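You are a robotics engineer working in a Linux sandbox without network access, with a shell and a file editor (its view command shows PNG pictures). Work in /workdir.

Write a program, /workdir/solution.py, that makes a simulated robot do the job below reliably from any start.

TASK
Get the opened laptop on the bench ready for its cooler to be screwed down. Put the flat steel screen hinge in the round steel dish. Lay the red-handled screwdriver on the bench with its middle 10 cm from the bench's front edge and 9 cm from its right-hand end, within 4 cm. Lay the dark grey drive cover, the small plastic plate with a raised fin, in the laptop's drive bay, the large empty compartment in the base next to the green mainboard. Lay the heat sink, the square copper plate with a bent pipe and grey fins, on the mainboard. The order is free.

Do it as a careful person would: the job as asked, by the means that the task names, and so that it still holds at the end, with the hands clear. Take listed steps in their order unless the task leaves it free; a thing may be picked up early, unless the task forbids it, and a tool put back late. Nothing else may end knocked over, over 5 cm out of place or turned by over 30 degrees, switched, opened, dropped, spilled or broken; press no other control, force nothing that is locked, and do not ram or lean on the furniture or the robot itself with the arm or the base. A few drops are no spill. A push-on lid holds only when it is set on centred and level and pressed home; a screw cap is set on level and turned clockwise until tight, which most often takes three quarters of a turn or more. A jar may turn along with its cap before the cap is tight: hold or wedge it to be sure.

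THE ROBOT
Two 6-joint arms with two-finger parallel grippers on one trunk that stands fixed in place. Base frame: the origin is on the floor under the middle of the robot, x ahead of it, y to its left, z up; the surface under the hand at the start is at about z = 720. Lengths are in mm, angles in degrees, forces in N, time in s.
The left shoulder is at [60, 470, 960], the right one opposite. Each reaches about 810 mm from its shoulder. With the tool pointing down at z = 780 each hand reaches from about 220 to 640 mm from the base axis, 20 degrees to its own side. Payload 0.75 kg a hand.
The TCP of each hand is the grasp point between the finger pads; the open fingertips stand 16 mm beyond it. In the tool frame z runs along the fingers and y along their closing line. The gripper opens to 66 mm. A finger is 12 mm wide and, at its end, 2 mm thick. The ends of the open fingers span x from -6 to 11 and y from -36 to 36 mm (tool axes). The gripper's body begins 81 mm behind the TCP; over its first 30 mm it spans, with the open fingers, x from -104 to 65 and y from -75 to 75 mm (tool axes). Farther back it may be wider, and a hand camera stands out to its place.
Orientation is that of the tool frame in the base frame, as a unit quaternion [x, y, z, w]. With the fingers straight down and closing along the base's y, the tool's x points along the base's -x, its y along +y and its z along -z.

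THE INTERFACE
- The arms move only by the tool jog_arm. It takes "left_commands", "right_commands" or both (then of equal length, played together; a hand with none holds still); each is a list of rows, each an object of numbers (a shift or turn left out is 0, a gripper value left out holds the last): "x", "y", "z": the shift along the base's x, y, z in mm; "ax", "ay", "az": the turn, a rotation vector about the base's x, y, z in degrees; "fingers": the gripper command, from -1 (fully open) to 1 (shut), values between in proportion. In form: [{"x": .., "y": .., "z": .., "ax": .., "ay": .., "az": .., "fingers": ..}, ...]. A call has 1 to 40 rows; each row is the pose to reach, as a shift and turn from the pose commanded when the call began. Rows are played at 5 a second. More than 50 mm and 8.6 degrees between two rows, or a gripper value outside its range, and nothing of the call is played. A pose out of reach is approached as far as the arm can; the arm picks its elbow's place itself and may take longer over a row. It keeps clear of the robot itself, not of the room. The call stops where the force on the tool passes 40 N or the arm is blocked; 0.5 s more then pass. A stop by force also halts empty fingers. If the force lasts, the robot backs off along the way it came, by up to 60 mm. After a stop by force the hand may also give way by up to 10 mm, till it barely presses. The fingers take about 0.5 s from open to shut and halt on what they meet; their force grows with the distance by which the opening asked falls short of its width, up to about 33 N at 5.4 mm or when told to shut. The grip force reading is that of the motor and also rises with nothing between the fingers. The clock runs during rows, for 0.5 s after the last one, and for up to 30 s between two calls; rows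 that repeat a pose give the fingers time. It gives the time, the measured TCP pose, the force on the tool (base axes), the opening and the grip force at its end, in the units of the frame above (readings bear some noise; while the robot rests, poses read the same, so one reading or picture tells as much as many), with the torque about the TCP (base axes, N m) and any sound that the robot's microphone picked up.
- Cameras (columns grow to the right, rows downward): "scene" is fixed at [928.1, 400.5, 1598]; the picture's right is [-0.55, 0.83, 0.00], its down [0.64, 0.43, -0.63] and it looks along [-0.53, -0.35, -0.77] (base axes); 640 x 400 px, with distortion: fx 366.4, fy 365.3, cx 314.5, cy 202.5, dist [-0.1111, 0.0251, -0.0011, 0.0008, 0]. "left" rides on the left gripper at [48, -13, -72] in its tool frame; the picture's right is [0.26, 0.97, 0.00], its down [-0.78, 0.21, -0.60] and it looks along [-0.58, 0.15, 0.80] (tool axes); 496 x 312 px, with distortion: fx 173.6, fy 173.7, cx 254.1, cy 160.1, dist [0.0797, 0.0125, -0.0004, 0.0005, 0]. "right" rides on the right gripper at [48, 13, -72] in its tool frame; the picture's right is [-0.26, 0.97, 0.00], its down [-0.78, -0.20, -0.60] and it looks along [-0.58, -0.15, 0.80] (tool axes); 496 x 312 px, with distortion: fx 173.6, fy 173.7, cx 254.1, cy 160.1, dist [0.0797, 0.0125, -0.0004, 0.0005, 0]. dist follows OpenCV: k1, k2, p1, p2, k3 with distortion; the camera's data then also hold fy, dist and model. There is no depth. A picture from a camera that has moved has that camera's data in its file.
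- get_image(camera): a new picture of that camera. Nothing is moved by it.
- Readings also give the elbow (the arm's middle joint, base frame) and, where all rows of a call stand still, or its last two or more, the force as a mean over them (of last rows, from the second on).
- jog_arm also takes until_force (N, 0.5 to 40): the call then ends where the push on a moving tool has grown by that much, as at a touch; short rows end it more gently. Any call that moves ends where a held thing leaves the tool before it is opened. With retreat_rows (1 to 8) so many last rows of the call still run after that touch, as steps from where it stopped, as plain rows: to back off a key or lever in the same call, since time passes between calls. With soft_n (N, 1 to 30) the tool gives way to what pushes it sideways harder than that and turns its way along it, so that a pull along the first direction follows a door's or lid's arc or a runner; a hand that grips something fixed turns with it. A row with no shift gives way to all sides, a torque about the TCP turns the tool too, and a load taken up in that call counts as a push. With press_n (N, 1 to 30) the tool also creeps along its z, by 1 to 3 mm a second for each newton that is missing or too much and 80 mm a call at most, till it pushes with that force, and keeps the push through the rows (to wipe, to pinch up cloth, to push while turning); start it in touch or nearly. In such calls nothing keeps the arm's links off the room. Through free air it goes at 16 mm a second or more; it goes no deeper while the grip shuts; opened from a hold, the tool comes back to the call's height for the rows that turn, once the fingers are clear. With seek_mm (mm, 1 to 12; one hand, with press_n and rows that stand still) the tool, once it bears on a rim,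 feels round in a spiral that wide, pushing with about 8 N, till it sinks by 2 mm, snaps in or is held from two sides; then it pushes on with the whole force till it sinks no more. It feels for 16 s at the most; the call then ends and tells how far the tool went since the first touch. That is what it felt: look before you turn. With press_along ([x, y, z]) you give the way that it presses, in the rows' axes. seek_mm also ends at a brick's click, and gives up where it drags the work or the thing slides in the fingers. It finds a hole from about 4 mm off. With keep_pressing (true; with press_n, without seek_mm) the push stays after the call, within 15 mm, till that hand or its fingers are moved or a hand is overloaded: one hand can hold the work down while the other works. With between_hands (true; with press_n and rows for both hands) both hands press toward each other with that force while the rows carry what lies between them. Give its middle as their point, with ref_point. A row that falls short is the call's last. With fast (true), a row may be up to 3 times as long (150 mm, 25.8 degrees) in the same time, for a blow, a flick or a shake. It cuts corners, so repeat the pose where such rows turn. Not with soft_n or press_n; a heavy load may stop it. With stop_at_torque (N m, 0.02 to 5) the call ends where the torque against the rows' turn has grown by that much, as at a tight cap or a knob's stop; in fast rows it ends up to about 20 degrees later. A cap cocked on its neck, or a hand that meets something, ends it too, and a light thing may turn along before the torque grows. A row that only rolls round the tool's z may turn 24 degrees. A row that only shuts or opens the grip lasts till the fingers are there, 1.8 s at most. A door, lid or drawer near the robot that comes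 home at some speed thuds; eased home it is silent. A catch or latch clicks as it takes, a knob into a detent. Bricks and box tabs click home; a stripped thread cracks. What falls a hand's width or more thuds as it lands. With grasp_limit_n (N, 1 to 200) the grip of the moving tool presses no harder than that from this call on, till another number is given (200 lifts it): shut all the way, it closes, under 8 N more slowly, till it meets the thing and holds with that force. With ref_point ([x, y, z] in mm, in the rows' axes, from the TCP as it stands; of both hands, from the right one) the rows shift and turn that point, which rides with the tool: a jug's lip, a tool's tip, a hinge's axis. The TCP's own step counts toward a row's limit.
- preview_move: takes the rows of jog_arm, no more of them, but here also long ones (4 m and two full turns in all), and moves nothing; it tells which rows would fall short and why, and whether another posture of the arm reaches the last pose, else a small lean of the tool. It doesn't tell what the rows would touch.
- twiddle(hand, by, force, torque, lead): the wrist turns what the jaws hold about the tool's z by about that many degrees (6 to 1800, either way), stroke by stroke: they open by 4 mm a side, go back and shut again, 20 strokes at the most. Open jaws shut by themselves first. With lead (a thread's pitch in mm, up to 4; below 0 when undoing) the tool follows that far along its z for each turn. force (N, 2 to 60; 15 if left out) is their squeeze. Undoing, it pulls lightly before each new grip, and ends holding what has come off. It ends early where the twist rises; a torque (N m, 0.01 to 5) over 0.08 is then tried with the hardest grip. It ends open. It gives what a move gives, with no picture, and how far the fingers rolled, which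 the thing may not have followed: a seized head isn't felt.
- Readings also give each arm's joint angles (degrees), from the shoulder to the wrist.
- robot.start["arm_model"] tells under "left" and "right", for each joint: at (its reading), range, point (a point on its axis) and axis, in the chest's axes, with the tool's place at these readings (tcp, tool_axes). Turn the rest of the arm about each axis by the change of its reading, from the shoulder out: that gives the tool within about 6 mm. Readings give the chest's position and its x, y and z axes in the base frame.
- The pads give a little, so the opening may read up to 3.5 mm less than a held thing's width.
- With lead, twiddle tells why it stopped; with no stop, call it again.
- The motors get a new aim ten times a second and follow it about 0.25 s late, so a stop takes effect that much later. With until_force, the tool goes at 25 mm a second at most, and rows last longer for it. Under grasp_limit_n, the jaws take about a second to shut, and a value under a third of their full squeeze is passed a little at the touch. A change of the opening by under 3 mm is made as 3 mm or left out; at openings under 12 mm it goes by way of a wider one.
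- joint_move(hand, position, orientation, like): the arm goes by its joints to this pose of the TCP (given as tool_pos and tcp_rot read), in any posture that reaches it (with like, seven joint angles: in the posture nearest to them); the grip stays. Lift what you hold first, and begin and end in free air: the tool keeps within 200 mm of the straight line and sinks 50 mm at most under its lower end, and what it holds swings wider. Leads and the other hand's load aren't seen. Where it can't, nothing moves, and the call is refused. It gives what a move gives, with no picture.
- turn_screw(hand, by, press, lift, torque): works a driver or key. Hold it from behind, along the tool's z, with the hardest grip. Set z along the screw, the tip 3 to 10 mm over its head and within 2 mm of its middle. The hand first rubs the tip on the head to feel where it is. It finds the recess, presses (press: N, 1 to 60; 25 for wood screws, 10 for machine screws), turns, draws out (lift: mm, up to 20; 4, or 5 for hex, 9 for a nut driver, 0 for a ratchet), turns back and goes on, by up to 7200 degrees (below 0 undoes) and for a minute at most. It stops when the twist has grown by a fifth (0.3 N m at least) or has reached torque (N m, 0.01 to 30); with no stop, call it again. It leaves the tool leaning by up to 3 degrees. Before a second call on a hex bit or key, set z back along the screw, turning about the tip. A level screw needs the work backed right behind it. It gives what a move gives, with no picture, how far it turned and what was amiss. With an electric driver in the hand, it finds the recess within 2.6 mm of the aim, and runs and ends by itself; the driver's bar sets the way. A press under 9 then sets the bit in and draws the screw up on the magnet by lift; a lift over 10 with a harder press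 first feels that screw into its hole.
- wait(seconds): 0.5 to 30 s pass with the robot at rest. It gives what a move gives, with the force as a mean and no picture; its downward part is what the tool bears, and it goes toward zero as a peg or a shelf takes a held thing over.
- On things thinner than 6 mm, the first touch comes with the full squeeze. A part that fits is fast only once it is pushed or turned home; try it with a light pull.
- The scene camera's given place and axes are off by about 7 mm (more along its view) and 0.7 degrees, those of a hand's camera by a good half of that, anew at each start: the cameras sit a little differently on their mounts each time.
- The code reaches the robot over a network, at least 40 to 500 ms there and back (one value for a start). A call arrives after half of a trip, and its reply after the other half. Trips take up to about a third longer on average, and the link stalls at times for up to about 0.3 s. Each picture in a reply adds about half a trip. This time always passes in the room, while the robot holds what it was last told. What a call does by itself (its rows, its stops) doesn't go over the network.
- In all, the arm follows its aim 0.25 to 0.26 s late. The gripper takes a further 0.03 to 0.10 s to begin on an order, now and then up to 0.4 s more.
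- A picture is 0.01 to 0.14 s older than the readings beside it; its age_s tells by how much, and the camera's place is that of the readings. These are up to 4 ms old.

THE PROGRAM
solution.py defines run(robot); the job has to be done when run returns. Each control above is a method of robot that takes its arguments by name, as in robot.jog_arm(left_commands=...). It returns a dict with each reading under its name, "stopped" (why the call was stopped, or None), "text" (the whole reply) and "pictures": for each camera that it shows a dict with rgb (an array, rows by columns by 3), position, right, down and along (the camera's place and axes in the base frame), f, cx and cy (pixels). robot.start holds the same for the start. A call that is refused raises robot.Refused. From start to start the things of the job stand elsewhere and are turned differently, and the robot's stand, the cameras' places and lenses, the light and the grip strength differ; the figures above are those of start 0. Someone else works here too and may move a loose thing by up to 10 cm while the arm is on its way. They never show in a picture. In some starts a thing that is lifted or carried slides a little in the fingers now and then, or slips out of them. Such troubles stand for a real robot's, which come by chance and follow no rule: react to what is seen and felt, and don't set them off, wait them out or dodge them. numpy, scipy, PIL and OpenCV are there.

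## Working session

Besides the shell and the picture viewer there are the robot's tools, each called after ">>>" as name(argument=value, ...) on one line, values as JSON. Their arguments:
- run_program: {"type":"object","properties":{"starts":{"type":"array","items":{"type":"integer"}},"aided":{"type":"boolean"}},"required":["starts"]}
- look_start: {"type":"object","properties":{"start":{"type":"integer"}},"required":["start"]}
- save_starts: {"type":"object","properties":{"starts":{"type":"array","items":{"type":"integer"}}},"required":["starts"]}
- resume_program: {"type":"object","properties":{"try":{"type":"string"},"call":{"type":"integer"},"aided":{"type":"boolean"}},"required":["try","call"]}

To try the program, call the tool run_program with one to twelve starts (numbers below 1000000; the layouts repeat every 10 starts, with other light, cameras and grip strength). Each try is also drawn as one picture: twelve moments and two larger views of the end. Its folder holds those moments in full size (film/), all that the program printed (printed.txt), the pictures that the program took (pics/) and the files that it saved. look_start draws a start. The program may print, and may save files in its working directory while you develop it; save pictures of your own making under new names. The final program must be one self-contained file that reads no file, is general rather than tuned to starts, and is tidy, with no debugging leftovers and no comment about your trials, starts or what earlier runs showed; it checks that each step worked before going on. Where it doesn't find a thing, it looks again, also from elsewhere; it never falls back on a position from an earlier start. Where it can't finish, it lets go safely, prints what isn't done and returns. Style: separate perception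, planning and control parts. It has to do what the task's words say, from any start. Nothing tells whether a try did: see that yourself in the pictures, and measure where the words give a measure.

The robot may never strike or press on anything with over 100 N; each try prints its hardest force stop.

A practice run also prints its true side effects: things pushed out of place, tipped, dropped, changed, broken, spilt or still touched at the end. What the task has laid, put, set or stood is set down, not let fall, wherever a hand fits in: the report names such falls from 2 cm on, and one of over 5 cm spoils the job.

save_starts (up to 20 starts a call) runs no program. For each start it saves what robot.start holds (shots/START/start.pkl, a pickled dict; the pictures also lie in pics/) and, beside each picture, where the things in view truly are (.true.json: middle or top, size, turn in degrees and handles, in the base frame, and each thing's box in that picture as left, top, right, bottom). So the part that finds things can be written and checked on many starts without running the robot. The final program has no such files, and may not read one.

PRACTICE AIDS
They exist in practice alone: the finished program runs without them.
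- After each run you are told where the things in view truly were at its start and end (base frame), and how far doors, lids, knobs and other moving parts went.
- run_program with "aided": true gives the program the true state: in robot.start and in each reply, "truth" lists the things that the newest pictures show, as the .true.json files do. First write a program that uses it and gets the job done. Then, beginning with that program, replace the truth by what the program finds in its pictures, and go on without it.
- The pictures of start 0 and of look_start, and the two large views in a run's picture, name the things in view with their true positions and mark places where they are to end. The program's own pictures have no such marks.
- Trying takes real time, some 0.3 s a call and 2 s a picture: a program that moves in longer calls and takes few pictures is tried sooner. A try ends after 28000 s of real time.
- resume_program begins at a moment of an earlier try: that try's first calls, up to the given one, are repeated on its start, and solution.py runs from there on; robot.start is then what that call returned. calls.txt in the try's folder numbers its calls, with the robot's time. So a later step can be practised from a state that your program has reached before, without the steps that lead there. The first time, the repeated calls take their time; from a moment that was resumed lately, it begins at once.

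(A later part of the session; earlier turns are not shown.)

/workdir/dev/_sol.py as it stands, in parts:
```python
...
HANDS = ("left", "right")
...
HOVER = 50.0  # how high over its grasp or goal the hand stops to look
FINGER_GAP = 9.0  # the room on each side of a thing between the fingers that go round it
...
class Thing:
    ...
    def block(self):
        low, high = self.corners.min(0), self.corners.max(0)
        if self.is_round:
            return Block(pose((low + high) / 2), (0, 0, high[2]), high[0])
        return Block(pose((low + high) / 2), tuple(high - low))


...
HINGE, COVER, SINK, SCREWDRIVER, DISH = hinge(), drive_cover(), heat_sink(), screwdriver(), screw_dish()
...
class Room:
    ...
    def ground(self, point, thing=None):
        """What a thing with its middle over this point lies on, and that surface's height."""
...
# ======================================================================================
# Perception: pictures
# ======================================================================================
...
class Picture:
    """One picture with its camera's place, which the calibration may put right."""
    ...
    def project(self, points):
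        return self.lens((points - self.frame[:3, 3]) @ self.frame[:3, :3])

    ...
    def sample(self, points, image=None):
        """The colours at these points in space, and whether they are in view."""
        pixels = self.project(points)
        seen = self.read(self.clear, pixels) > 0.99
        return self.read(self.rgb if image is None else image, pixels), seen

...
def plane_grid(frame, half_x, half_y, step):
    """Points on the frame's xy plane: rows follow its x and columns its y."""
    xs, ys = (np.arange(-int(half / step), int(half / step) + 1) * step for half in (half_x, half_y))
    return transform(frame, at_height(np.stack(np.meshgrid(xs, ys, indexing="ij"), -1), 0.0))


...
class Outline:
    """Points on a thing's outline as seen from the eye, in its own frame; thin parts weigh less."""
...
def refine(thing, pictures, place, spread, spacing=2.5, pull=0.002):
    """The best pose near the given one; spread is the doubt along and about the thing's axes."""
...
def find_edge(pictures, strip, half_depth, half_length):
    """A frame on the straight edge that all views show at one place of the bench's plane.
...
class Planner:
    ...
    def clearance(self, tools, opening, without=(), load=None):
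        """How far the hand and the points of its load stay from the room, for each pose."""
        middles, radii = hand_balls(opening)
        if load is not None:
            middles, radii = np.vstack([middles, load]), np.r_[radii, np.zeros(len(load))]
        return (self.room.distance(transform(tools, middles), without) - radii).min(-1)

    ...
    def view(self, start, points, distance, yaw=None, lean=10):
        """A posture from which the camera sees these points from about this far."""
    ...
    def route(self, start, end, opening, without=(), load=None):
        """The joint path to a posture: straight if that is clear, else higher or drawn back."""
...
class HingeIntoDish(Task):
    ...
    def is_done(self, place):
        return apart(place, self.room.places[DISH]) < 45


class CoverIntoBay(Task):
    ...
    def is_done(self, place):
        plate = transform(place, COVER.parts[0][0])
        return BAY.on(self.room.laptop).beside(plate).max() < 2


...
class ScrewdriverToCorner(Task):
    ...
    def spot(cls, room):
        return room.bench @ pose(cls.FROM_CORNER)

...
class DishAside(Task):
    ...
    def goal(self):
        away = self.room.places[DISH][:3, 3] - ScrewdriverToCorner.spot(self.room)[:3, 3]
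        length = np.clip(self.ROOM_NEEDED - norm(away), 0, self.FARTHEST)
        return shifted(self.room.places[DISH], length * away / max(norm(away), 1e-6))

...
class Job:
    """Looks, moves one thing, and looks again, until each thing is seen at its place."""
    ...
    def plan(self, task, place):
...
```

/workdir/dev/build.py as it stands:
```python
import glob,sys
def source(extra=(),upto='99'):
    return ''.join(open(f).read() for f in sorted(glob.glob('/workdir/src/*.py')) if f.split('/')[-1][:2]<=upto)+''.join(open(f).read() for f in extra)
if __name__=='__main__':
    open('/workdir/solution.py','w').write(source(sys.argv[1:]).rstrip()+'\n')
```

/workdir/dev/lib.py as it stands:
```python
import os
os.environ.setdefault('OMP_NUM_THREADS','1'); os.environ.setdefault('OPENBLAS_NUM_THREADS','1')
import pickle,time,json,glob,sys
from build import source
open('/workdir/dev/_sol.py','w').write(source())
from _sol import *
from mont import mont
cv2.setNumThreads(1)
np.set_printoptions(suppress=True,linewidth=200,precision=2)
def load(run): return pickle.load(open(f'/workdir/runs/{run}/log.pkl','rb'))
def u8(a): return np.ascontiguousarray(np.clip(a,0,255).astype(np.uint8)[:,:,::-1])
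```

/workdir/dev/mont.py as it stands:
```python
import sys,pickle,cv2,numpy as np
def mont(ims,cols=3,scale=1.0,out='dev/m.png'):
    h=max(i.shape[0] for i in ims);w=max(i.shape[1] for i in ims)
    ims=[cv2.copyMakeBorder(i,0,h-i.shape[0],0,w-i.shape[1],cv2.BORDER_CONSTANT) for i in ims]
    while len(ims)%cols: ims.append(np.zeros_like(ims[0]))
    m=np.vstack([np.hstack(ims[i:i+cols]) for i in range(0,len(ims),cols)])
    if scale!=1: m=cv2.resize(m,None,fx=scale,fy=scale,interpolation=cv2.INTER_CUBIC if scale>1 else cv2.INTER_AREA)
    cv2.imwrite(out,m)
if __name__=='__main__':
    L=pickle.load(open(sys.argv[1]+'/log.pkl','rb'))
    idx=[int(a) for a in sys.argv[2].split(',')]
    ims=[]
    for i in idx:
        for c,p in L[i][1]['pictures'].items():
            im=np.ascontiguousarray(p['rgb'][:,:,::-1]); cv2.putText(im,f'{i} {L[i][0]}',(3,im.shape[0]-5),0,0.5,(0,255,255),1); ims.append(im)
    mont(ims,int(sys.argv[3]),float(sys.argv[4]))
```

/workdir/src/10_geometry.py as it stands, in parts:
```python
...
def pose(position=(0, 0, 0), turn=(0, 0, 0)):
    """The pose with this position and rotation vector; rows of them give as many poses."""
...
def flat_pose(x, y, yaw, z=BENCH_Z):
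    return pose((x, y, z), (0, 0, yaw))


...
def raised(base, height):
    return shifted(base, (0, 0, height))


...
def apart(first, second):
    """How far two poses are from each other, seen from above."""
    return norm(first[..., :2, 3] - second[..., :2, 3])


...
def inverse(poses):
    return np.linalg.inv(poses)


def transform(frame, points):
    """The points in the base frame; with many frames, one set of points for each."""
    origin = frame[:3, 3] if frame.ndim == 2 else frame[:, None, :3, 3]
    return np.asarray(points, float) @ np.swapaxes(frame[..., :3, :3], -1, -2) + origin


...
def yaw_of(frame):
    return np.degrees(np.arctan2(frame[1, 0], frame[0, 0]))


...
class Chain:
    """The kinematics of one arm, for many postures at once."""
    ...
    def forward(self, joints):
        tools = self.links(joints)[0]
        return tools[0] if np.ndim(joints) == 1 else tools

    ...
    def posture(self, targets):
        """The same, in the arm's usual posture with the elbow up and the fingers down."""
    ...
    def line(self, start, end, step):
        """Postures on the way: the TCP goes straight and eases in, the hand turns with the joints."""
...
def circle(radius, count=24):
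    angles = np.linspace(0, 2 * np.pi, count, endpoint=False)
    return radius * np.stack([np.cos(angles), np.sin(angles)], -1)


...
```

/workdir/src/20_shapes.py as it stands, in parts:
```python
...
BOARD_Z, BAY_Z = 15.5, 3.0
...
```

```bash
cd /workdir/dev; cat > t50.py <<'EOF'
from lib import *
TN={HINGE:'steel screen hinge',COVER:'grey drive cover',SINK:'copper heat sink',SCREWDRIVER:'red screwdriver',DISH:'screw dish'}
class R: pass
def setup(s):
    r=R(); r.start=pickle.load(open(f'../shots/{s}/start.pkl','rb')); T={t['name']:t for t in json.load(open(f'../shots/{s}/pics/000_scene.true.json'))['things']}
    J=Job(r); room=J.room; room.laptop=flat_pose(*T['opened laptop']['centre'][:2],0); room.bench=room.laptop@pose((-176,-506,0))
    for th,n in TN.items():
        if th is HINGE: room.places[th]=room.laptop@pose((-86.8,-124.7,BOARD_Z))
        else: room.places[th]=flat_pose(*T[n]['centre'][:2],0 if th.is_round else T[n]['yaw'])
    return J
if __name__=='__main__':
  for s in range(10):
    J=setup(s); room=J.room; out=f'{s}'; t0=time.time()
    q={h:J.arms[h].joints for h in HANDS}
    for h in HANDS:
        P=J.planners[h]
        for point,distance,yaw,lean in J.BOARD_VIEWS[:6]:
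            e=P.view(q[h],transform(room.laptop,[(*point,BOARD_Z)]),distance,yaw=yaw,lean=lean); P.route(q[h],e,66); q[h]=e
    for kind in (DishAside,HingeIntoDish,ScrewdriverToCorner,SinkOntoBoard,CoverIntoBay):
        task=kind(room); th=task.thing; place=room.places[th]
        if task.is_done(place): continue
        try: p=J.plan(task,place)
        except Trouble as e: out+=f'\n   {e}'; continue
        P=J.planners[p.hand]; ch=P.chain
        v=P.view(q[p.hand],transform(place,th.corners),210); r0=P.route(q[p.hand],v,66)
        a=ch.posture(raised(place@p.hold,HOVER))[0][0]; r1=P.route(v,a,66); b=ch.posture(raised(p.goal@p.hold,HOVER))[0][0]
        load=transform(inverse(p.hold),th.block.corners)
        r2=P.route(a,b,20,(th,),load); q[p.hand]=b
        c=[P.clearance((x@p.hold)[None],p.grip.width+k*FINGER_GAP,(th,room.ground(x[:3,3],th)[0]))[0] for x,k in((place,2),(p.goal,1))]
        g=inverse(room.laptop)@p.goal
        out+=f'\n   {th.name[:6]:6} {p.hand[0]} c{p.cost:5.1f} lean{np.degrees(np.arcsin(-p.hold[2,0])):4.0f} roll{np.degrees(np.arcsin(p.hold[2,1])):4.0f} clr {c[0]:4.0f}{c[1]:4.0f} goal {g[:2,3].round()} {yaw_of(g):.0f} rows {len(r0)} {len(r1)} {len(r2)} zmax {ch.forward(r2)[:,2,3].max()-720:.0f} rclr {P.clearance(ch.forward(r2),20,(th,),load).min():.0f} J3 {a[2]:.0f} {b[2]:.0f} J6 {a[5]:.0f} {b[5]:.0f}'
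        if th is SCREWDRIVER: out+=f' off {apart(p.goal,task.spot(room)):.0f}'
        room.places[th]=p.goal
        if not task.is_done(p.goal): out+=' NOT DONE'
    print(out,f'{time.time()-t0:.0f}s')
EOF
python3 t50.py
```

```text
0
   dish   r c  1.9 lean   0 roll   0 clr   72  46 goal [ -47. -362.] 0 rows 13 10 2 zmax 97 rclr 77 J3 101 92 J6 84 87
   hinge  r c  1.1 lean   0 roll   0 clr  111  82 goal [ -47. -362.] -30 rows 9 3 9 zmax 80 rclr 21 J3 69 108 J6 54 58
   screwd r c 43.3 lean -15 roll  15 clr   24  18 goal [ -87. -442.] -45 rows 10 40 34 zmax 91 rclr 15 J3 81 123 J6 -155 14 off 28
   heat s l c  7.3 lean   8 roll   0 clr   42  92 goal [-23. -66.] 48 rows 13 8 27 zmax 83 rclr 25 J3 101 62 J6 -142 6
   drive  l c  5.1 lean -16 roll   0 clr   30  50 goal [-12.  94.] -90 rows 16 19 12 zmax 79 rclr 21 J3 92 78 J6 -100 -39 5s
1
   dish   r c  1.9 lean   0 roll   0 clr  114  97 goal [ -51. -363.] 0 rows 13 10 2 zmax 97 rclr 113 J3 102 93 J6 84 88
   hinge  r c  1.2 lean   0 roll   0 clr  112 118 goal [ -51. -363.] -30 rows 9 3 9 zmax 80 rclr 20 J3 69 109 J6 54 58
   screwd r c 48.7 lean  -8 roll  15 clr   52  13 goal [ -87. -442.] -45 rows 11 10 16 zmax 92 rclr 12 J3 55 128 J6 52 19 off 28
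   heat s l c  6.5 lean   0 roll   0 clr   87  82 goal [-23. -66.] 48 rows 13 23 14 zmax 83 rclr 29 J3 124 46 J6 24 5
   drive  l c  3.8 lean  -8 roll   0 clr   22  57 goal [-12.  94.] -90 rows 15 21 11 zmax 79 rclr 28 J3 87 84 J6 -93 -43 5s
2
   hinge  r c  1.2 lean   0 roll   0 clr   63  45 goal [-111. -332.] -30 rows 4 17 9 zmax 80 rclr 21 J3 79 126 J6 59 72
   screwd r c  8.2 lean   0 roll  15 clr   37  21 goal [ -70. -422.] 0 rows 12 14 20 zmax 92 rclr 14 J3 67 127 J6 91 -11 off 8
   heat s l c  3.5 lean   0 roll   0 clr   85  82 goal [-23. -66.] 48 rows 17 4 18 zmax 83 rclr 29 J3 134 63 J6 -56 9
   drive  l c 10.6 lean   8 roll   5 clr   18  71 goal [-24. 102.] 90 rows 13 7 12 zmax 80 rclr 27 J3 108 101 J6 13 -54 6s
3
   hinge  r c  1.0 lean   0 roll   0 clr   50  68 goal [ -37. -283.] -30 rows 5 12 7 zmax 80 rclr 20 J3 56 82 J6 50 63
   screwd r c  7.8 lean  16 roll   0 clr   18  67 goal [ -76. -416.] -60 rows 6 6 34 zmax 158 rclr 21 J3 58 105 J6 25 -126 off 0
   heat s l c  8.9 lean  16 roll   0 clr   26  97 goal [-23. -66.] 48 rows 12 9 31 zmax 83 rclr 21 J3 87 60 J6 -161 2
   drive  l c 30.6 lean   0 roll  -5 clr    3  66 goal [-24. 102.] 90 rows 11 13 11 zmax 80 rclr 23 J3 45 72 J6 67 127 7s
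4
   hinge  r c  1.0 lean   0 roll   0 clr   34  57 goal [ -70. -269.] -30 rows 4 17 6 zmax 80 rclr 20 J3 69 99 J6 54 70
   screwd r c  3.5 lean  -8 roll   0 clr   55  24 goal [ -76. -416.] 180 rows 7 12 18 zmax 92 rclr 32 J3 56 125 J6 105 19 off 0
   heat s l c  6.0 lean   8 roll   0 clr  103  92 goal [-23. -66.] 48 rows 16 3 19 zmax 83 rclr 29 J3 116 62 J6 -100 6
   drive  l c  1.8 lean   0 roll   0 clr   52  67 goal [-12.  94.] -90 rows 11 17 9 zmax 105 rclr 23 J3 81 91 J6 110 131 6s
5
   hinge  r c  3.6 lean  16 roll   0 clr   33  50 goal [-106. -269.] -30 rows 12 5 7 zmax 80 rclr 20 J3 53 91 J6 64 93
   screwd r c  6.3 lean  24 roll   0 clr   59 102 goal [ -76. -416.] -105 rows 7 22 12 zmax 68 rclr 12 J3 58 124 J6 -61 -103 off 0
   heat s l c  5.4 lean   8 roll   0 clr   49  92 goal [-23. -66.] 48 rows 12 3 16 zmax 83 rclr 27 J3 102 61 J6 -90 -2
   drive  l c  7.7 lean  16 roll   0 clr   34  71 goal [-24. 102.] 90 rows 15 7 14 zmax 80 rclr 25 J3 93 84 J6 -4 -77 5s
6
   hinge  r c  3.5 lean  16 roll   0 clr   27  41 goal [-122. -258.] -30 rows 12 5 7 zmax 80 rclr 20 J3 53 91 J6 64 95
   screwd r c  5.5 lean -16 roll   0 clr   69 101 goal [ -76. -416.] -105 rows 8 18 12 zmax 67 rclr 29 J3 56 121 J6 155 95 off 0
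   heat s l c 10.2 lean   8 roll  -5 clr   77  87 goal [-23. -66.] 48 rows 15 7 28 zmax 83 rclr 21 J3 111 61 J6 -158 -6
   drive  l c 20.3 lean  24 roll   5 clr   10  77 goal [-24. 102.] 90 rows 15 20 11 zmax 80 rclr 9 J3 72 93 J6 -95 -92 6s
7
   dish   r c  1.9 lean   0 roll   0 clr   98  82 goal [ -19. -370.] 0 rows 11 19 3 zmax 97 rclr 104 J3 87 74 J6 56 57
   hinge  r c  1.0 lean   0 roll   0 clr  124  60 goal [ -19. -370.] -60 rows 8 4 10 zmax 80 rclr 20 J3 56 89 J6 50 82
   screwd r c 35.9 lean  -8 roll  15 clr   37   8 goal [ -92. -432.] 150 rows 7 16 25 zmax 92 rclr 17 J3 50 127 J6 144 15 off 22
   heat s l c  8.5 lean  16 roll   0 clr   57  97 goal [-23. -66.] 48 rows 13 5 28 zmax 83 rclr 25 J3 100 60 J6 -149 2
   drive  l c  4.3 lean   0 roll   0 clr   24  64 goal [-12.  94.] -90 rows 14 31 14 zmax 80 rclr 27 J3 64 78 J6 -131 -53 4s
8
   hinge  r c  1.4 lean   0 roll   0 clr   69  88 goal [ -74. -312.] -30 rows 5 12 9 zmax 80 rclr 21 J3 50 99 J6 57 71
   screwd r c  5.5 lean   0 roll  15 clr   53  29 goal [ -76. -416.] -30 rows 12 11 14 zmax 92 rclr 13 J3 60 123 J6 65 29 off 0
   no hand can move the heat sink
   drive  l c  3.0 lean   0 roll   0 clr   77  72 goal [-24. 102.] 90 rows 16 6 15 zmax 80 rclr 28 J3 107 89 J6 23 -57 5s
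9
   hinge  r c  7.8 lean  16 roll   5 clr   55  84 goal [ -95. -306.] -30 rows 11 4 9 zmax 80 rclr 19 J3 52 100 J6 70 101
   screwd r c  4.7 lean   0 roll  15 clr   63  27 goal [ -76. -416.] -150 rows 7 9 14 zmax 92 rclr 28 J3 56 121 J6 38 -21 off 0
   heat s l c 10.0 lean  -8 roll   5 clr   75  68 goal [-23. -66.] 48 rows 16 30 30 zmax 82 rclr 27 J3 125 66 J6 166 1
   drive  l c  3.1 lean   8 roll   0 clr   26  69 goal [-12.  94.] -90 rows 11 4 14 zmax 80 rclr 23 J3 92 110 J6 2 -71 5s
```

>>> run_program(starts=[4], aided=true)

```text
start 4: the program ran to its end; ended at 194 s after 99 calls; force stops 0; side effects: none; picture: runs/009_start4/film.png
truly, at the start (base frame, mm): steel screen hinge middle [365.0, -55.0, 739.0], turned -90.0 degrees; screw dish middle [381.0, -199.0, 741.0], turned -94.0 degrees; red screwdriver middle [577.0, -259.0, 729.0], turned 95.0 degrees; repair bench top [638.0, 383.0, 720.0], turned -90.0 degrees; grey drive cover middle [559.0, 309.0, 733.0], turned -88.0 degrees; laptop drive bay top [433.0, 168.0, 723.0], turned -90.0 degrees; copper heat sink middle [383.0, 446.0, 725.0], turned 2.0 degrees; green mainboard middle [424.0, 18.0, 734.0], turned -90.0 degrees; opened laptop middle [451.0, 70.0, 731.0], turned -90.0 degrees; laptop screen lid middle [641.0, 69.0, 835.0], turned to 124.0 degrees (shut 0.0, open 124.0); silver fan rotor middle [532.0, 13.0, 743.0], turned to 0.0 degrees (shut 0.0, open 360.0); silver blower fan middle [538.0, 13.0, 742.0], turned -76.0 degrees
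truly, at the end (base frame, mm): steel screen hinge middle [365.0, -55.0, 739.0], turned -90.0 degrees; screw dish middle [381.0, -199.0, 741.0], turned -94.0 degrees; red screwdriver middle [374.0, -340.0, 728.0], turned 45.0 degrees; repair bench top [638.0, 383.0, 720.0], turned -90.0 degrees; grey drive cover middle [559.0, 309.0, 733.0], turned -88.0 degrees; laptop drive bay top [433.0, 168.0, 723.0], turned -90.0 degrees; copper heat sink middle [437.0, 4.0, 742.0], turned 42.0 degrees; green mainboard middle [424.0, 18.0, 734.0], turned -90.0 degrees; white ribbon cable middle [632.0, -381.0, 721.0], its own corners [[598.0, -367.0, 720.0], [659.0, -405.0, 720.0], [666.0, -395.0, 720.0], [605.0, -357.0, 720.0]], 100% lying open
truly, parts that move: laptop screen lid turns from 0 (shut) to 124 (open) degrees: 124 at the start, 124 to 124 on the way, 124 at the end; silver fan rotor turns from 0 (shut) to 360 (open) degrees: 0 at the start, 0 to 0 on the way, 0 at the end; mainboard start button slides from 0 (shut) to 1 (open) mm: -0 at the start, -0 to -0 on the way, -0 at the end; grey fan rotor turns from 0 (shut) to 360 (open) degrees: 0 at the start, 0 to 0 on the way, 0 at the end
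 right hand has no place to look from
hinge: the right hand has no place to look from
[51] find screwdriver [ 580.7 -258.2  720. ] y95 t0 q0.72 s1.00  T [ 577. -259.  729.] y95 t1 z719.0
[51] plan screwdriver right cost 3.8 lean -8 roll 0 goal [ -87.5 -416.     0. ] y47 t0
[53] find screwdriver [ 579.2 -256.6  720. ] y95 t0 q0.69 s1.00  T [ 577. -259.  729.] y95 t1 z719.0
[55] take open 35.2 miss [ 1.  -0.3  5.5] f [-11.6, -7.4, 11.4]
[58] lifted open 15.1 exp [ 574.8 -255.   766.4] y95 t1 T [ 575. -256.  777.] y94 t1 z767.0
[60] over goal open 15.1 exp [ 374.9 -341.8  771.9] y48 t1 T [ 376. -345.  784.] y47 t0 z774.0
[62] laid open 15.1 miss [-0.3  1.4 -2.1] f [-9.9, -4.9, 6.5]
[66] find screwdriver [ 374. -340.  720.] y46 t0 q0.67 s1.00  T [ 374. -340.  728.] y45 t30 z715.0
[69] find heat sink [387.  448.7 720. ] y3 t0 q0.63 s1.00  T [383. 446. 725.] y2 t0 z719.0
[69] plan heat sink left cost 16.8 lean 8 roll 0 goal [-18.5 -65.3  15.5] y43 t0
[71] find heat sink [385.3 448.  720. ] y3 t0 q0.58 s0.66  T [383. 446. 725.] y2 t0 z719.0
[73] take open 45.1 miss [-1.3 -1.3  0.5] f [-9.1, -0.5, 16.8]
[76] lifted open 27.2 exp [378.9 447.4 766.5] y4 t2 T [378. 446. 772.] y2 t2 z764.0
[78] over goal open 27.2 exp [437.7  10.1 783.2] y44 t0 T [433.   9. 787.] y42 t1 z779.0
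[80] laid open 27.2 miss [ 2.5 -3.3  1.6] f [4.0, -4.9, 5.2]
[84] find heat sink [444.5   6.8 735.5] y44 t0 q0.74 s0.95  T [437.   4. 742.] y42 t1 z735.0
[86] find drive cover [562.5 313.2 720. ] y-87 t0 q0.84 s1.00  T [559. 309. 733.] y-88 t0 z720.0
drive cover: no hand can move the drive cover
[88] find drive cover [562.2 313.1 720. ] y-87 t0 q0.83 s1.00  T [559. 309. 733.] y-88 t0 z720.0
drive cover: no hand can move the drive cover
[90] find drive cover [562.3 313.4 720. ] y-87 t0 q0.84 s1.00  T [559. 309. 733.] y-88 t0 z720.0
drive cover: no hand can move the drive cover
[92] find drive cover [562.4 313.  720. ] y-87 t0 q0.83 s1.00  T [559. 309. 733.] y-88 t0 z720.0
drive cover: no hand can move the drive cover
[94] find drive cover [562.2 313.3 720. ] y-87 t0 q0.83 s1.00  T [559. 309. 733.] y-88 t0 z720.0
drive cover: no hand can move the drive cover
[96] find drive cover [562.2 313.1 720. ] y-87 t0 q0.83 s1.00  T [559. 309. 733.] y-88 t0 z720.0
drive cover: no hand can move the drive cover
[98] find drive cover [562.3 313.3 720. ] y-87 t0 q0.84 s1.00  T [559. 309. 733.] y-88 t0 z720.0
Not done: the hinge is not in the dish; the drive cover is not in the drive bay
calls 100 pics 42 cpu 48
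```

```bash
cd /workdir; head -30 runs/009_start4/printed.txt
```

```text
[32] bench 3 [-180.7 -507.6    0. ] y2 t0 laptop [455.7  72.7 720. ] y1 t0
[35] find dish NONE  T [ 381. -199.  741.] y-94 t0 z720.0
dish: the dish is not found
[37] find dish NONE  T [ 381. -199.  741.] y-94 t0 z720.0
dish: the dish is not found
[39] find dish NONE  T [ 381. -199.  741.] y-94 t0 z720.0
dish: the dish is not found
[41] find dish [413.6 145.4 723. ] y0 t0 q0.41 s0.58  T [ 381. -199.  741.] y-94 t0 z720.0
[43] find dish NONE  T [ 381. -199.  741.] y-94 t0 z720.0
[45] find dish NONE  T [ 381. -199.  741.] y-94 t0 z720.0
hinge: the dish is not found
[47] find hinge [350.8  98.1 735.5] y77 t0 q0.75 s1.00  T [365. -55. 739.] y0 t0 z736.0
hinge: no hand can move the hinge
[49] find hinge [479.5 236.6 723. ] y-9 t0 q0.84 s1.00  T [365. -55. 739.] y0 t0 z736.0
hinge: no hand can move the hinge
hinge: the right hand has no place to look from
hinge: the right hand has no place to look from
hinge: the right hand has no place to look from
hinge: the right hand has no place to look from
[51] find screwdriver [ 580.7 -258.2  720. ] y95 t0 q0.72 s1.00  T [ 577. -259.  729.] y95 t1 z719.0
[51] plan screwdriver right cost 3.8 lean -8 roll 0 goal [ -87.5 -416.     0. ] y47 t0
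[53] find screwdriver [ 579.2 -256.6  720. ] y95 t0 q0.69 s1.00  T [ 577. -259.  729.] y95 t1 z719.0
[55] take open 35.2 miss [ 1.  -0.3  5.5] f [-11.6, -7.4, 11.4]
[58] lifted open 15.1 exp [ 574.8 -255.   766.4] y95 t1 T [ 575. -256.  777.] y94 t1 z767.0
[60] over goal open 15.1 exp [ 374.9 -341.8  771.9] y48 t1 T [ 376. -345.  784.] y47 t0 z774.0
[62] laid open 15.1 miss [-0.3  1.4 -2.1] f [-9.9, -4.9, 6.5]
[66] find screwdriver [ 374. -340.  720.] y46 t0 q0.67 s1.00  T [ 374. -340.  728.] y45 t30 z715.0
[69] find heat sink [387.  448.7 720. ] y3 t0 q0.63 s1.00  T [383. 446. 725.] y2 t0 z719.0
[69] plan heat sink left cost 16.8 lean 8 roll 0 goal [-18.5 -65.3  15.5] y43 t0
[71] find heat sink [385.3 448.  720. ] y3 t0 q0.58 s0.66  T [383. 446. 725.] y2 t0 z719.0
```

View /workdir/runs/009_start4/film.png

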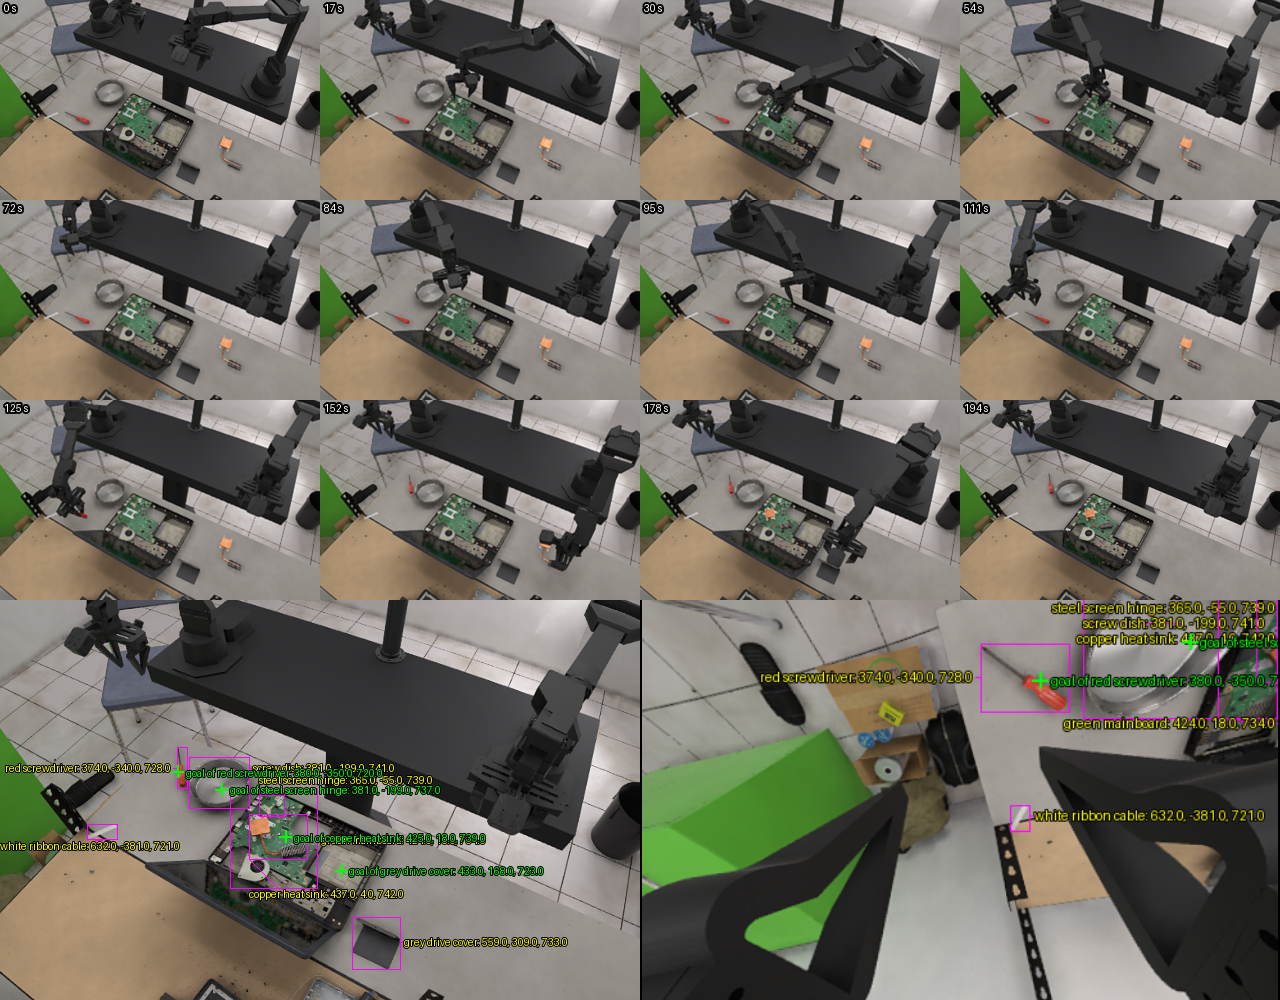

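```bash
cd /workdir/dev; cat >> lib.py <<'EOF'
THINGS={t.name:t for t in (HINGE,COVER,SINK,SCREWDRIVER,DISH)}
TN={'hinge':'steel screen hinge','drive cover':'grey drive cover','heat sink':'copper heat sink','screwdriver':'red screwdriver','dish':'screw dish'}
def evpic(LOG,e):
    d=LOG[e['pic']]['pictures']; p=Picture(list(d.values())[0],e['hand'],e['joints']); p.frame=e['frame']
    p.clear=np.unpackbits(e['clear'])[:p.clear.size].reshape(p.clear.shape).astype(np.float32); p.index=e['pic']; return p
def truth_at(LOG,i,name):
    for t in LOG[i].get('truth') or []:
        if t['name']==TN.get(name,name): return t
def overlay(p,items,label='',k=1):
    im=cv2.resize(u8(p.rgb),None,fx=k,fy=k,interpolation=cv2.INTER_CUBIC)
    for (th,place),col in zip(items,[(0,255,255),(255,0,255),(255,255,0),(0,0,255)]*3):
        o=Outline(th,transform(inverse(place),p.frame[:3,3]),4)
        for u in p.project(transform(place,o.points)):
            if np.abs(u).max()<3000: cv2.circle(im,tuple(((u+0.5)*k-0.5).round().astype(int).tolist()),1 if k>1 else 0,col,-1)
    cv2.putText(im,f'{p.index} {label}',(3,im.shape[0]-6),0,0.55,(0,255,255),2); return im
EOF
cat > ve.py <<'EOF'
# view events: ve.py run idx,idx cols scale
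from lib import *
LOG,EV=load(sys.argv[1]); idx=[int(a) for a in sys.argv[2].split(',')]; k=float(sys.argv[4]) if len(sys.argv)>4 else 1
ims=[]
for i in idx:
    es=[e for e in EV if e.get('pic')==i]
    if not es:
        im=u8(list(LOG[i]['pictures'].values())[0]['rgb']); ims.append(cv2.resize(im,None,fx=k,fy=k)); continue
    items=[]
    for e in es:
        if e.get('found'): items.append((THINGS[e['thing']],e['found'][0][0]))
        if 'expected' in e: items.append((THINGS[e['thing']],e['expected']))
    ims.append(overlay(evpic(LOG,es[0]),items,es[0]['kind'],k))
mont(ims,int(sys.argv[3]),1,'m.png')
EOF
python3 - <<'EOF'
from lib import *
LOG,EV=load('009_start4')
print([(e['kind'],e.get('pic')) for e in EV if 'pic' in e][:40])
EOF
python3 ve.py 009_start4 28,30,32,51,53,58,60,66,71,76,78,84 3 1
```

```text
[('bench', 28), ('bench', 30), ('bench', 32), ('cand', 33), ('cand', 33), ('cand', 33), ('cand', 33), ('cand', 33), ('cand', 33), ('cand', 33), ('cand', 33), ('cand', 35), ('cand', 37), ('cand', 39), ('cand', 41), ('cand', 43), ('cand', 45), ('cand', 47), ('cand', 49), ('cand', 51), ('cand', 53), ('lifted', 58), ('over goal', 60), ('cand', 66), ('cand', 69), ('cand', 71), ('lifted', 76), ('over goal', 78), ('cand', 84), ('cand', 86), ('cand', 88), ('cand', 90), ('cand', 92), ('cand', 94), ('cand', 96), ('cand', 98)]
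```

View /workdir/dev/m.png

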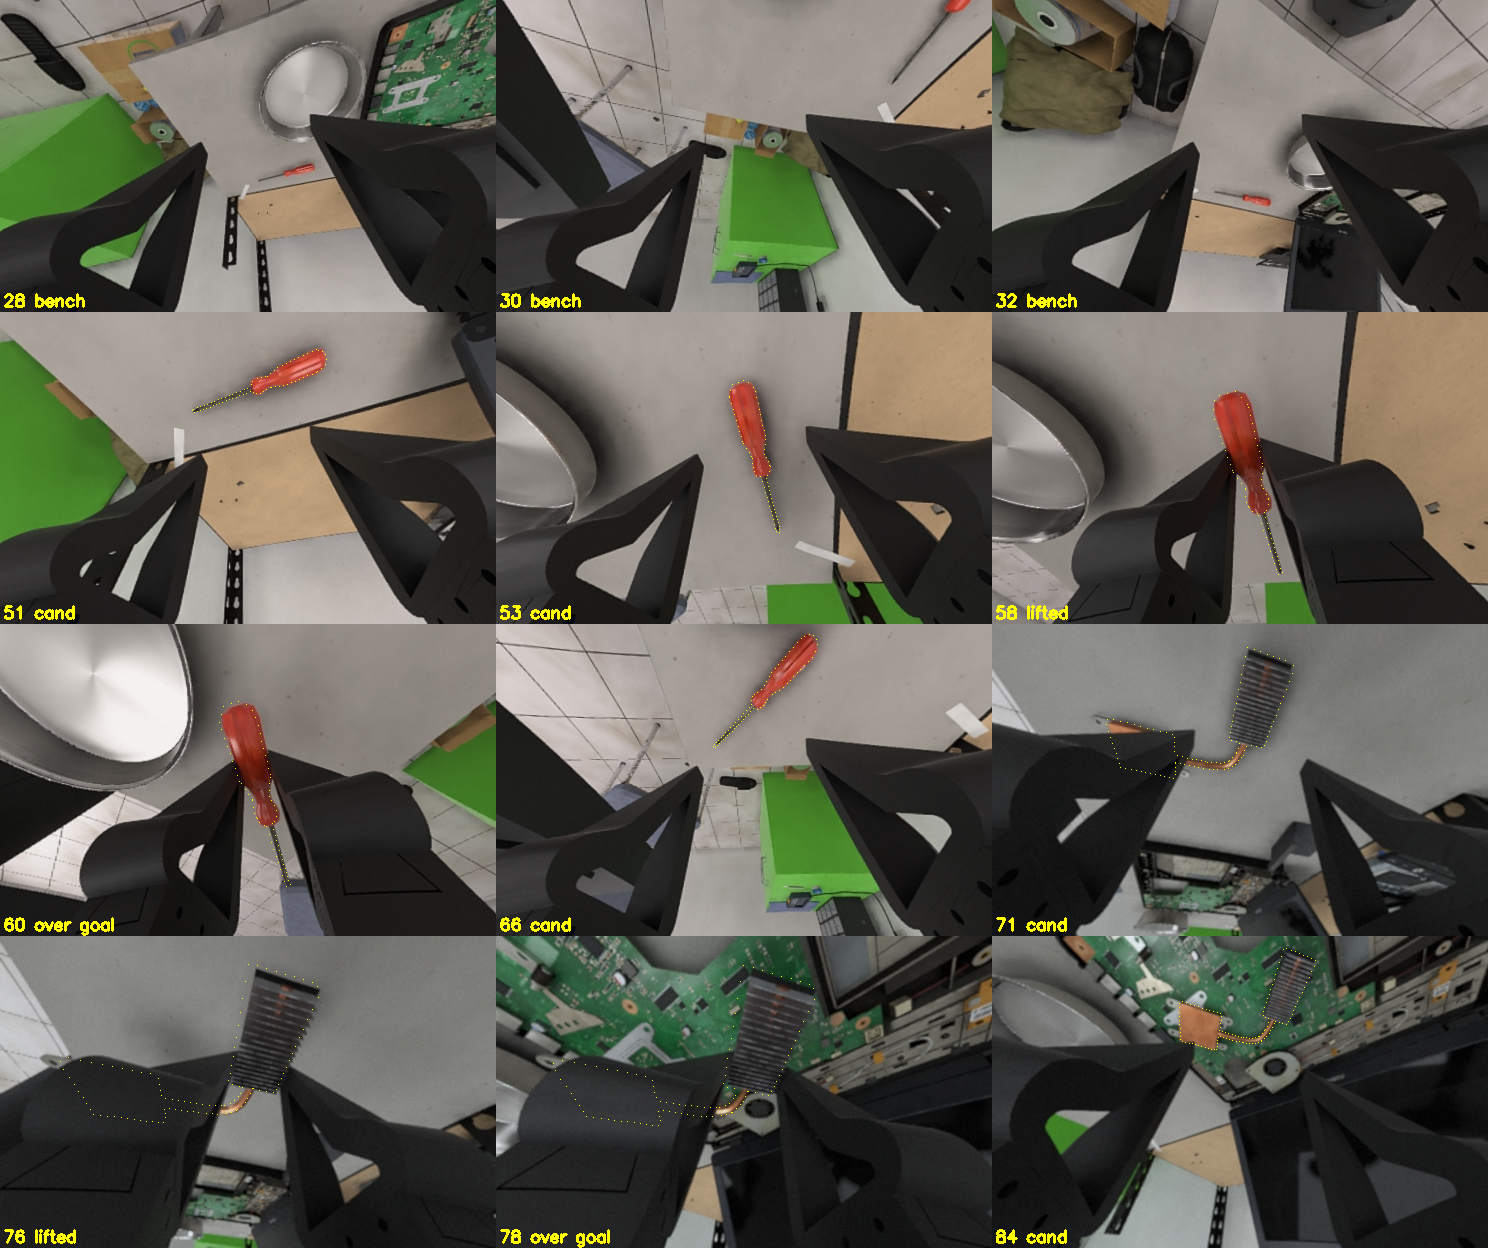

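```bash
cd /workdir/dev; python3 - <<'EOF'
from lib import *
LOG,EV=load('009_start4')
for i in list(range(52,57))+[61,62,70,72,73,79,80]:
    d=LOG[i]
    if d['call'][0]!='jog_arm': continue
    k=[x for x in d['call'][1] if x.endswith('commands')][0]; h=k.split('_')[0]; r=d['call'][1][k]
    print(i,len(r),np.array([r[-1].get(a,0) for a in ('x','y','z','ax','ay','az')]).round(1),d[h+'_tool_pos'],np.array(d[h+'_joint angles'])[Chain.MOVING],d[h+'_contact_force'])
# 6-dof fits
for e in EV:
    if e['kind']=='cand' and e['hand'] and e['found'] and e['thing']!='hinge' and e['pic']<88:
        p=evpic(LOG,e); th=THINGS[e['thing']]; s=refine(th,[p],e['found'][0][0],(3,3,5,0,0,2),2,pull=0.0005); print(e['pic'],th.name,s.place[:3,3].round(1),round(s.quality,2),round(e['found'][0][1],2))
V=[evpic(LOG,e) for e in EV if e['kind']=='bench']; lap=[e for e in EV if e['kind']=='bench'][0]['laptop']
print(yaw_of(lap))
ims=[]
for p in V:
    g=plane_grid(lap@pose((-20,-380,0)),260,260,1.3); c,s=p.sample(g); im=u8(c*s[...,None]); 
    cv2.line(im,(0,int((260+20-176)/1.3)),(20,int((260+20-176)/1.3)),(0,0,255)); cv2.line(im,(int((260+380-506)/1.3),0),(int((260+380-506)/1.3),20),(0,0,255)); ims.append(im)
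mont(ims,3,1.2,'m.png')
f,s=find_edge(V,lap@pose((-260,-300,0)),128,300); g=inverse(lap)@f; print('front',g[:2,3].round(1),round(yaw_of(g),1),round(s,2))
f,s=find_edge(V,lap@pose((0,-500,0),(0,0,90)),300,170); g=inverse(lap)@f; print('right',g[:2,3].round(1),round(yaw_of(g),1),round(s,2))
EOF
```

```text
52 15 [  1.7  35.4 -77.   14.6   9.9 -84.6] [573.5, -225.6, 776.5] [ 24.1  56.6  52.9   4.2  69.8 104.3] [-27.4, -11.4, 2.2]
54 3 [ -0.6   4.6 -33.1   0.   -0.3   0.2] [573.9, -224.6, 743.9] [ 24.1  59.9  52.7   4.3  66.6 104.7] [-15.1, -7.0, 5.3]
55 3 [ -2.8   2.7 -16.6  -0.1   0.2   0.7] [572.4, -222.9, 733.2] [ 24.4  61.   52.7   4.3  65.6 104.6] [-11.6, -7.4, 11.4]
56 4 [0 0 0 0 0 0] [574.3, -222.3, 733.2] [ 24.4  61.1  52.5   4.3  65.1 104.6] [-13.9, -8.8, 9.6]
61 4 [  2.5   1.4 -43.8  -0.1   0.4   0.2] [401.7, -316.3, 754.9] [ 23.5  26.2 120.    2.7  27.5 149.3] [-10.4, -3.1, 5.3]
62 4 [ -1.1   2.1 -20.   -0.    0.4   0.5] [400.9, -314.1, 734.7] [ 23.9  29.7 119.5   3.   24.8 149. ] [-9.9, -4.9, 6.5]
70 15 [ 74.9  -1.4 -64.2   2.1   1.3 -71.4] [434.1, 464.5, 781.4] [ -3.1  24.7 114.9  11.1  41.2 -98.7] [-13.1, -0.7, 3.2]
72 3 [ -1.2  -4.8 -34.4  -0.7   0.5  -0.5] [432.4, 460.0, 749.0] [  -2.7   29.8  114.7   13.    37.2 -100.4] [-6.9, 0.7, 5.0]
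73 2 [ -1.3   1.5 -15.7  -0.2   0.1  -0.2] [432.3, 460.8, 737.5] [  -2.9   31.6  114.7   14.1   35.5 -102.6] [-9.1, -0.5, 16.8]
79 3 [  3.7  -0.4 -33.   -0.4  -0.1   0.4] [463.3, 51.6, 766.3] [46.  55.  58.3  0.1 59.3 -2.2] [-17.9, 17.6, 3.5]
80 3 [  0.    0.4 -19.1  -0.3  -0.1   0.2] [466.6, 48.3, 753.7] [45.9 56.3 58.5  0.4 56.3 -2.2] [4.0, -4.9, 5.2]
41 dish [414.5 148.2 720.6] 0.48 0.41
51 screwdriver [ 580.6 -258.2  719.9] 0.73 0.72
53 screwdriver [ 579.1 -257.   718.9] 0.7 0.69
66 screwdriver [ 375.4 -340.6  715.7] 0.69 0.67
69 heat sink [387.6 448.3 718.2] 0.64 0.63
71 heat sink [385.7 446.8 717.9] 0.63 0.58
84 heat sink [444.1   7.2 737.2] 0.74 0.74
86 drive cover [563.  313.2 718.8] 0.84 0.84
0.7909732761844276
front [-188.  -297.5] 2.0 0.53
right [   0.1 -506. ] 90.5 0.8
```

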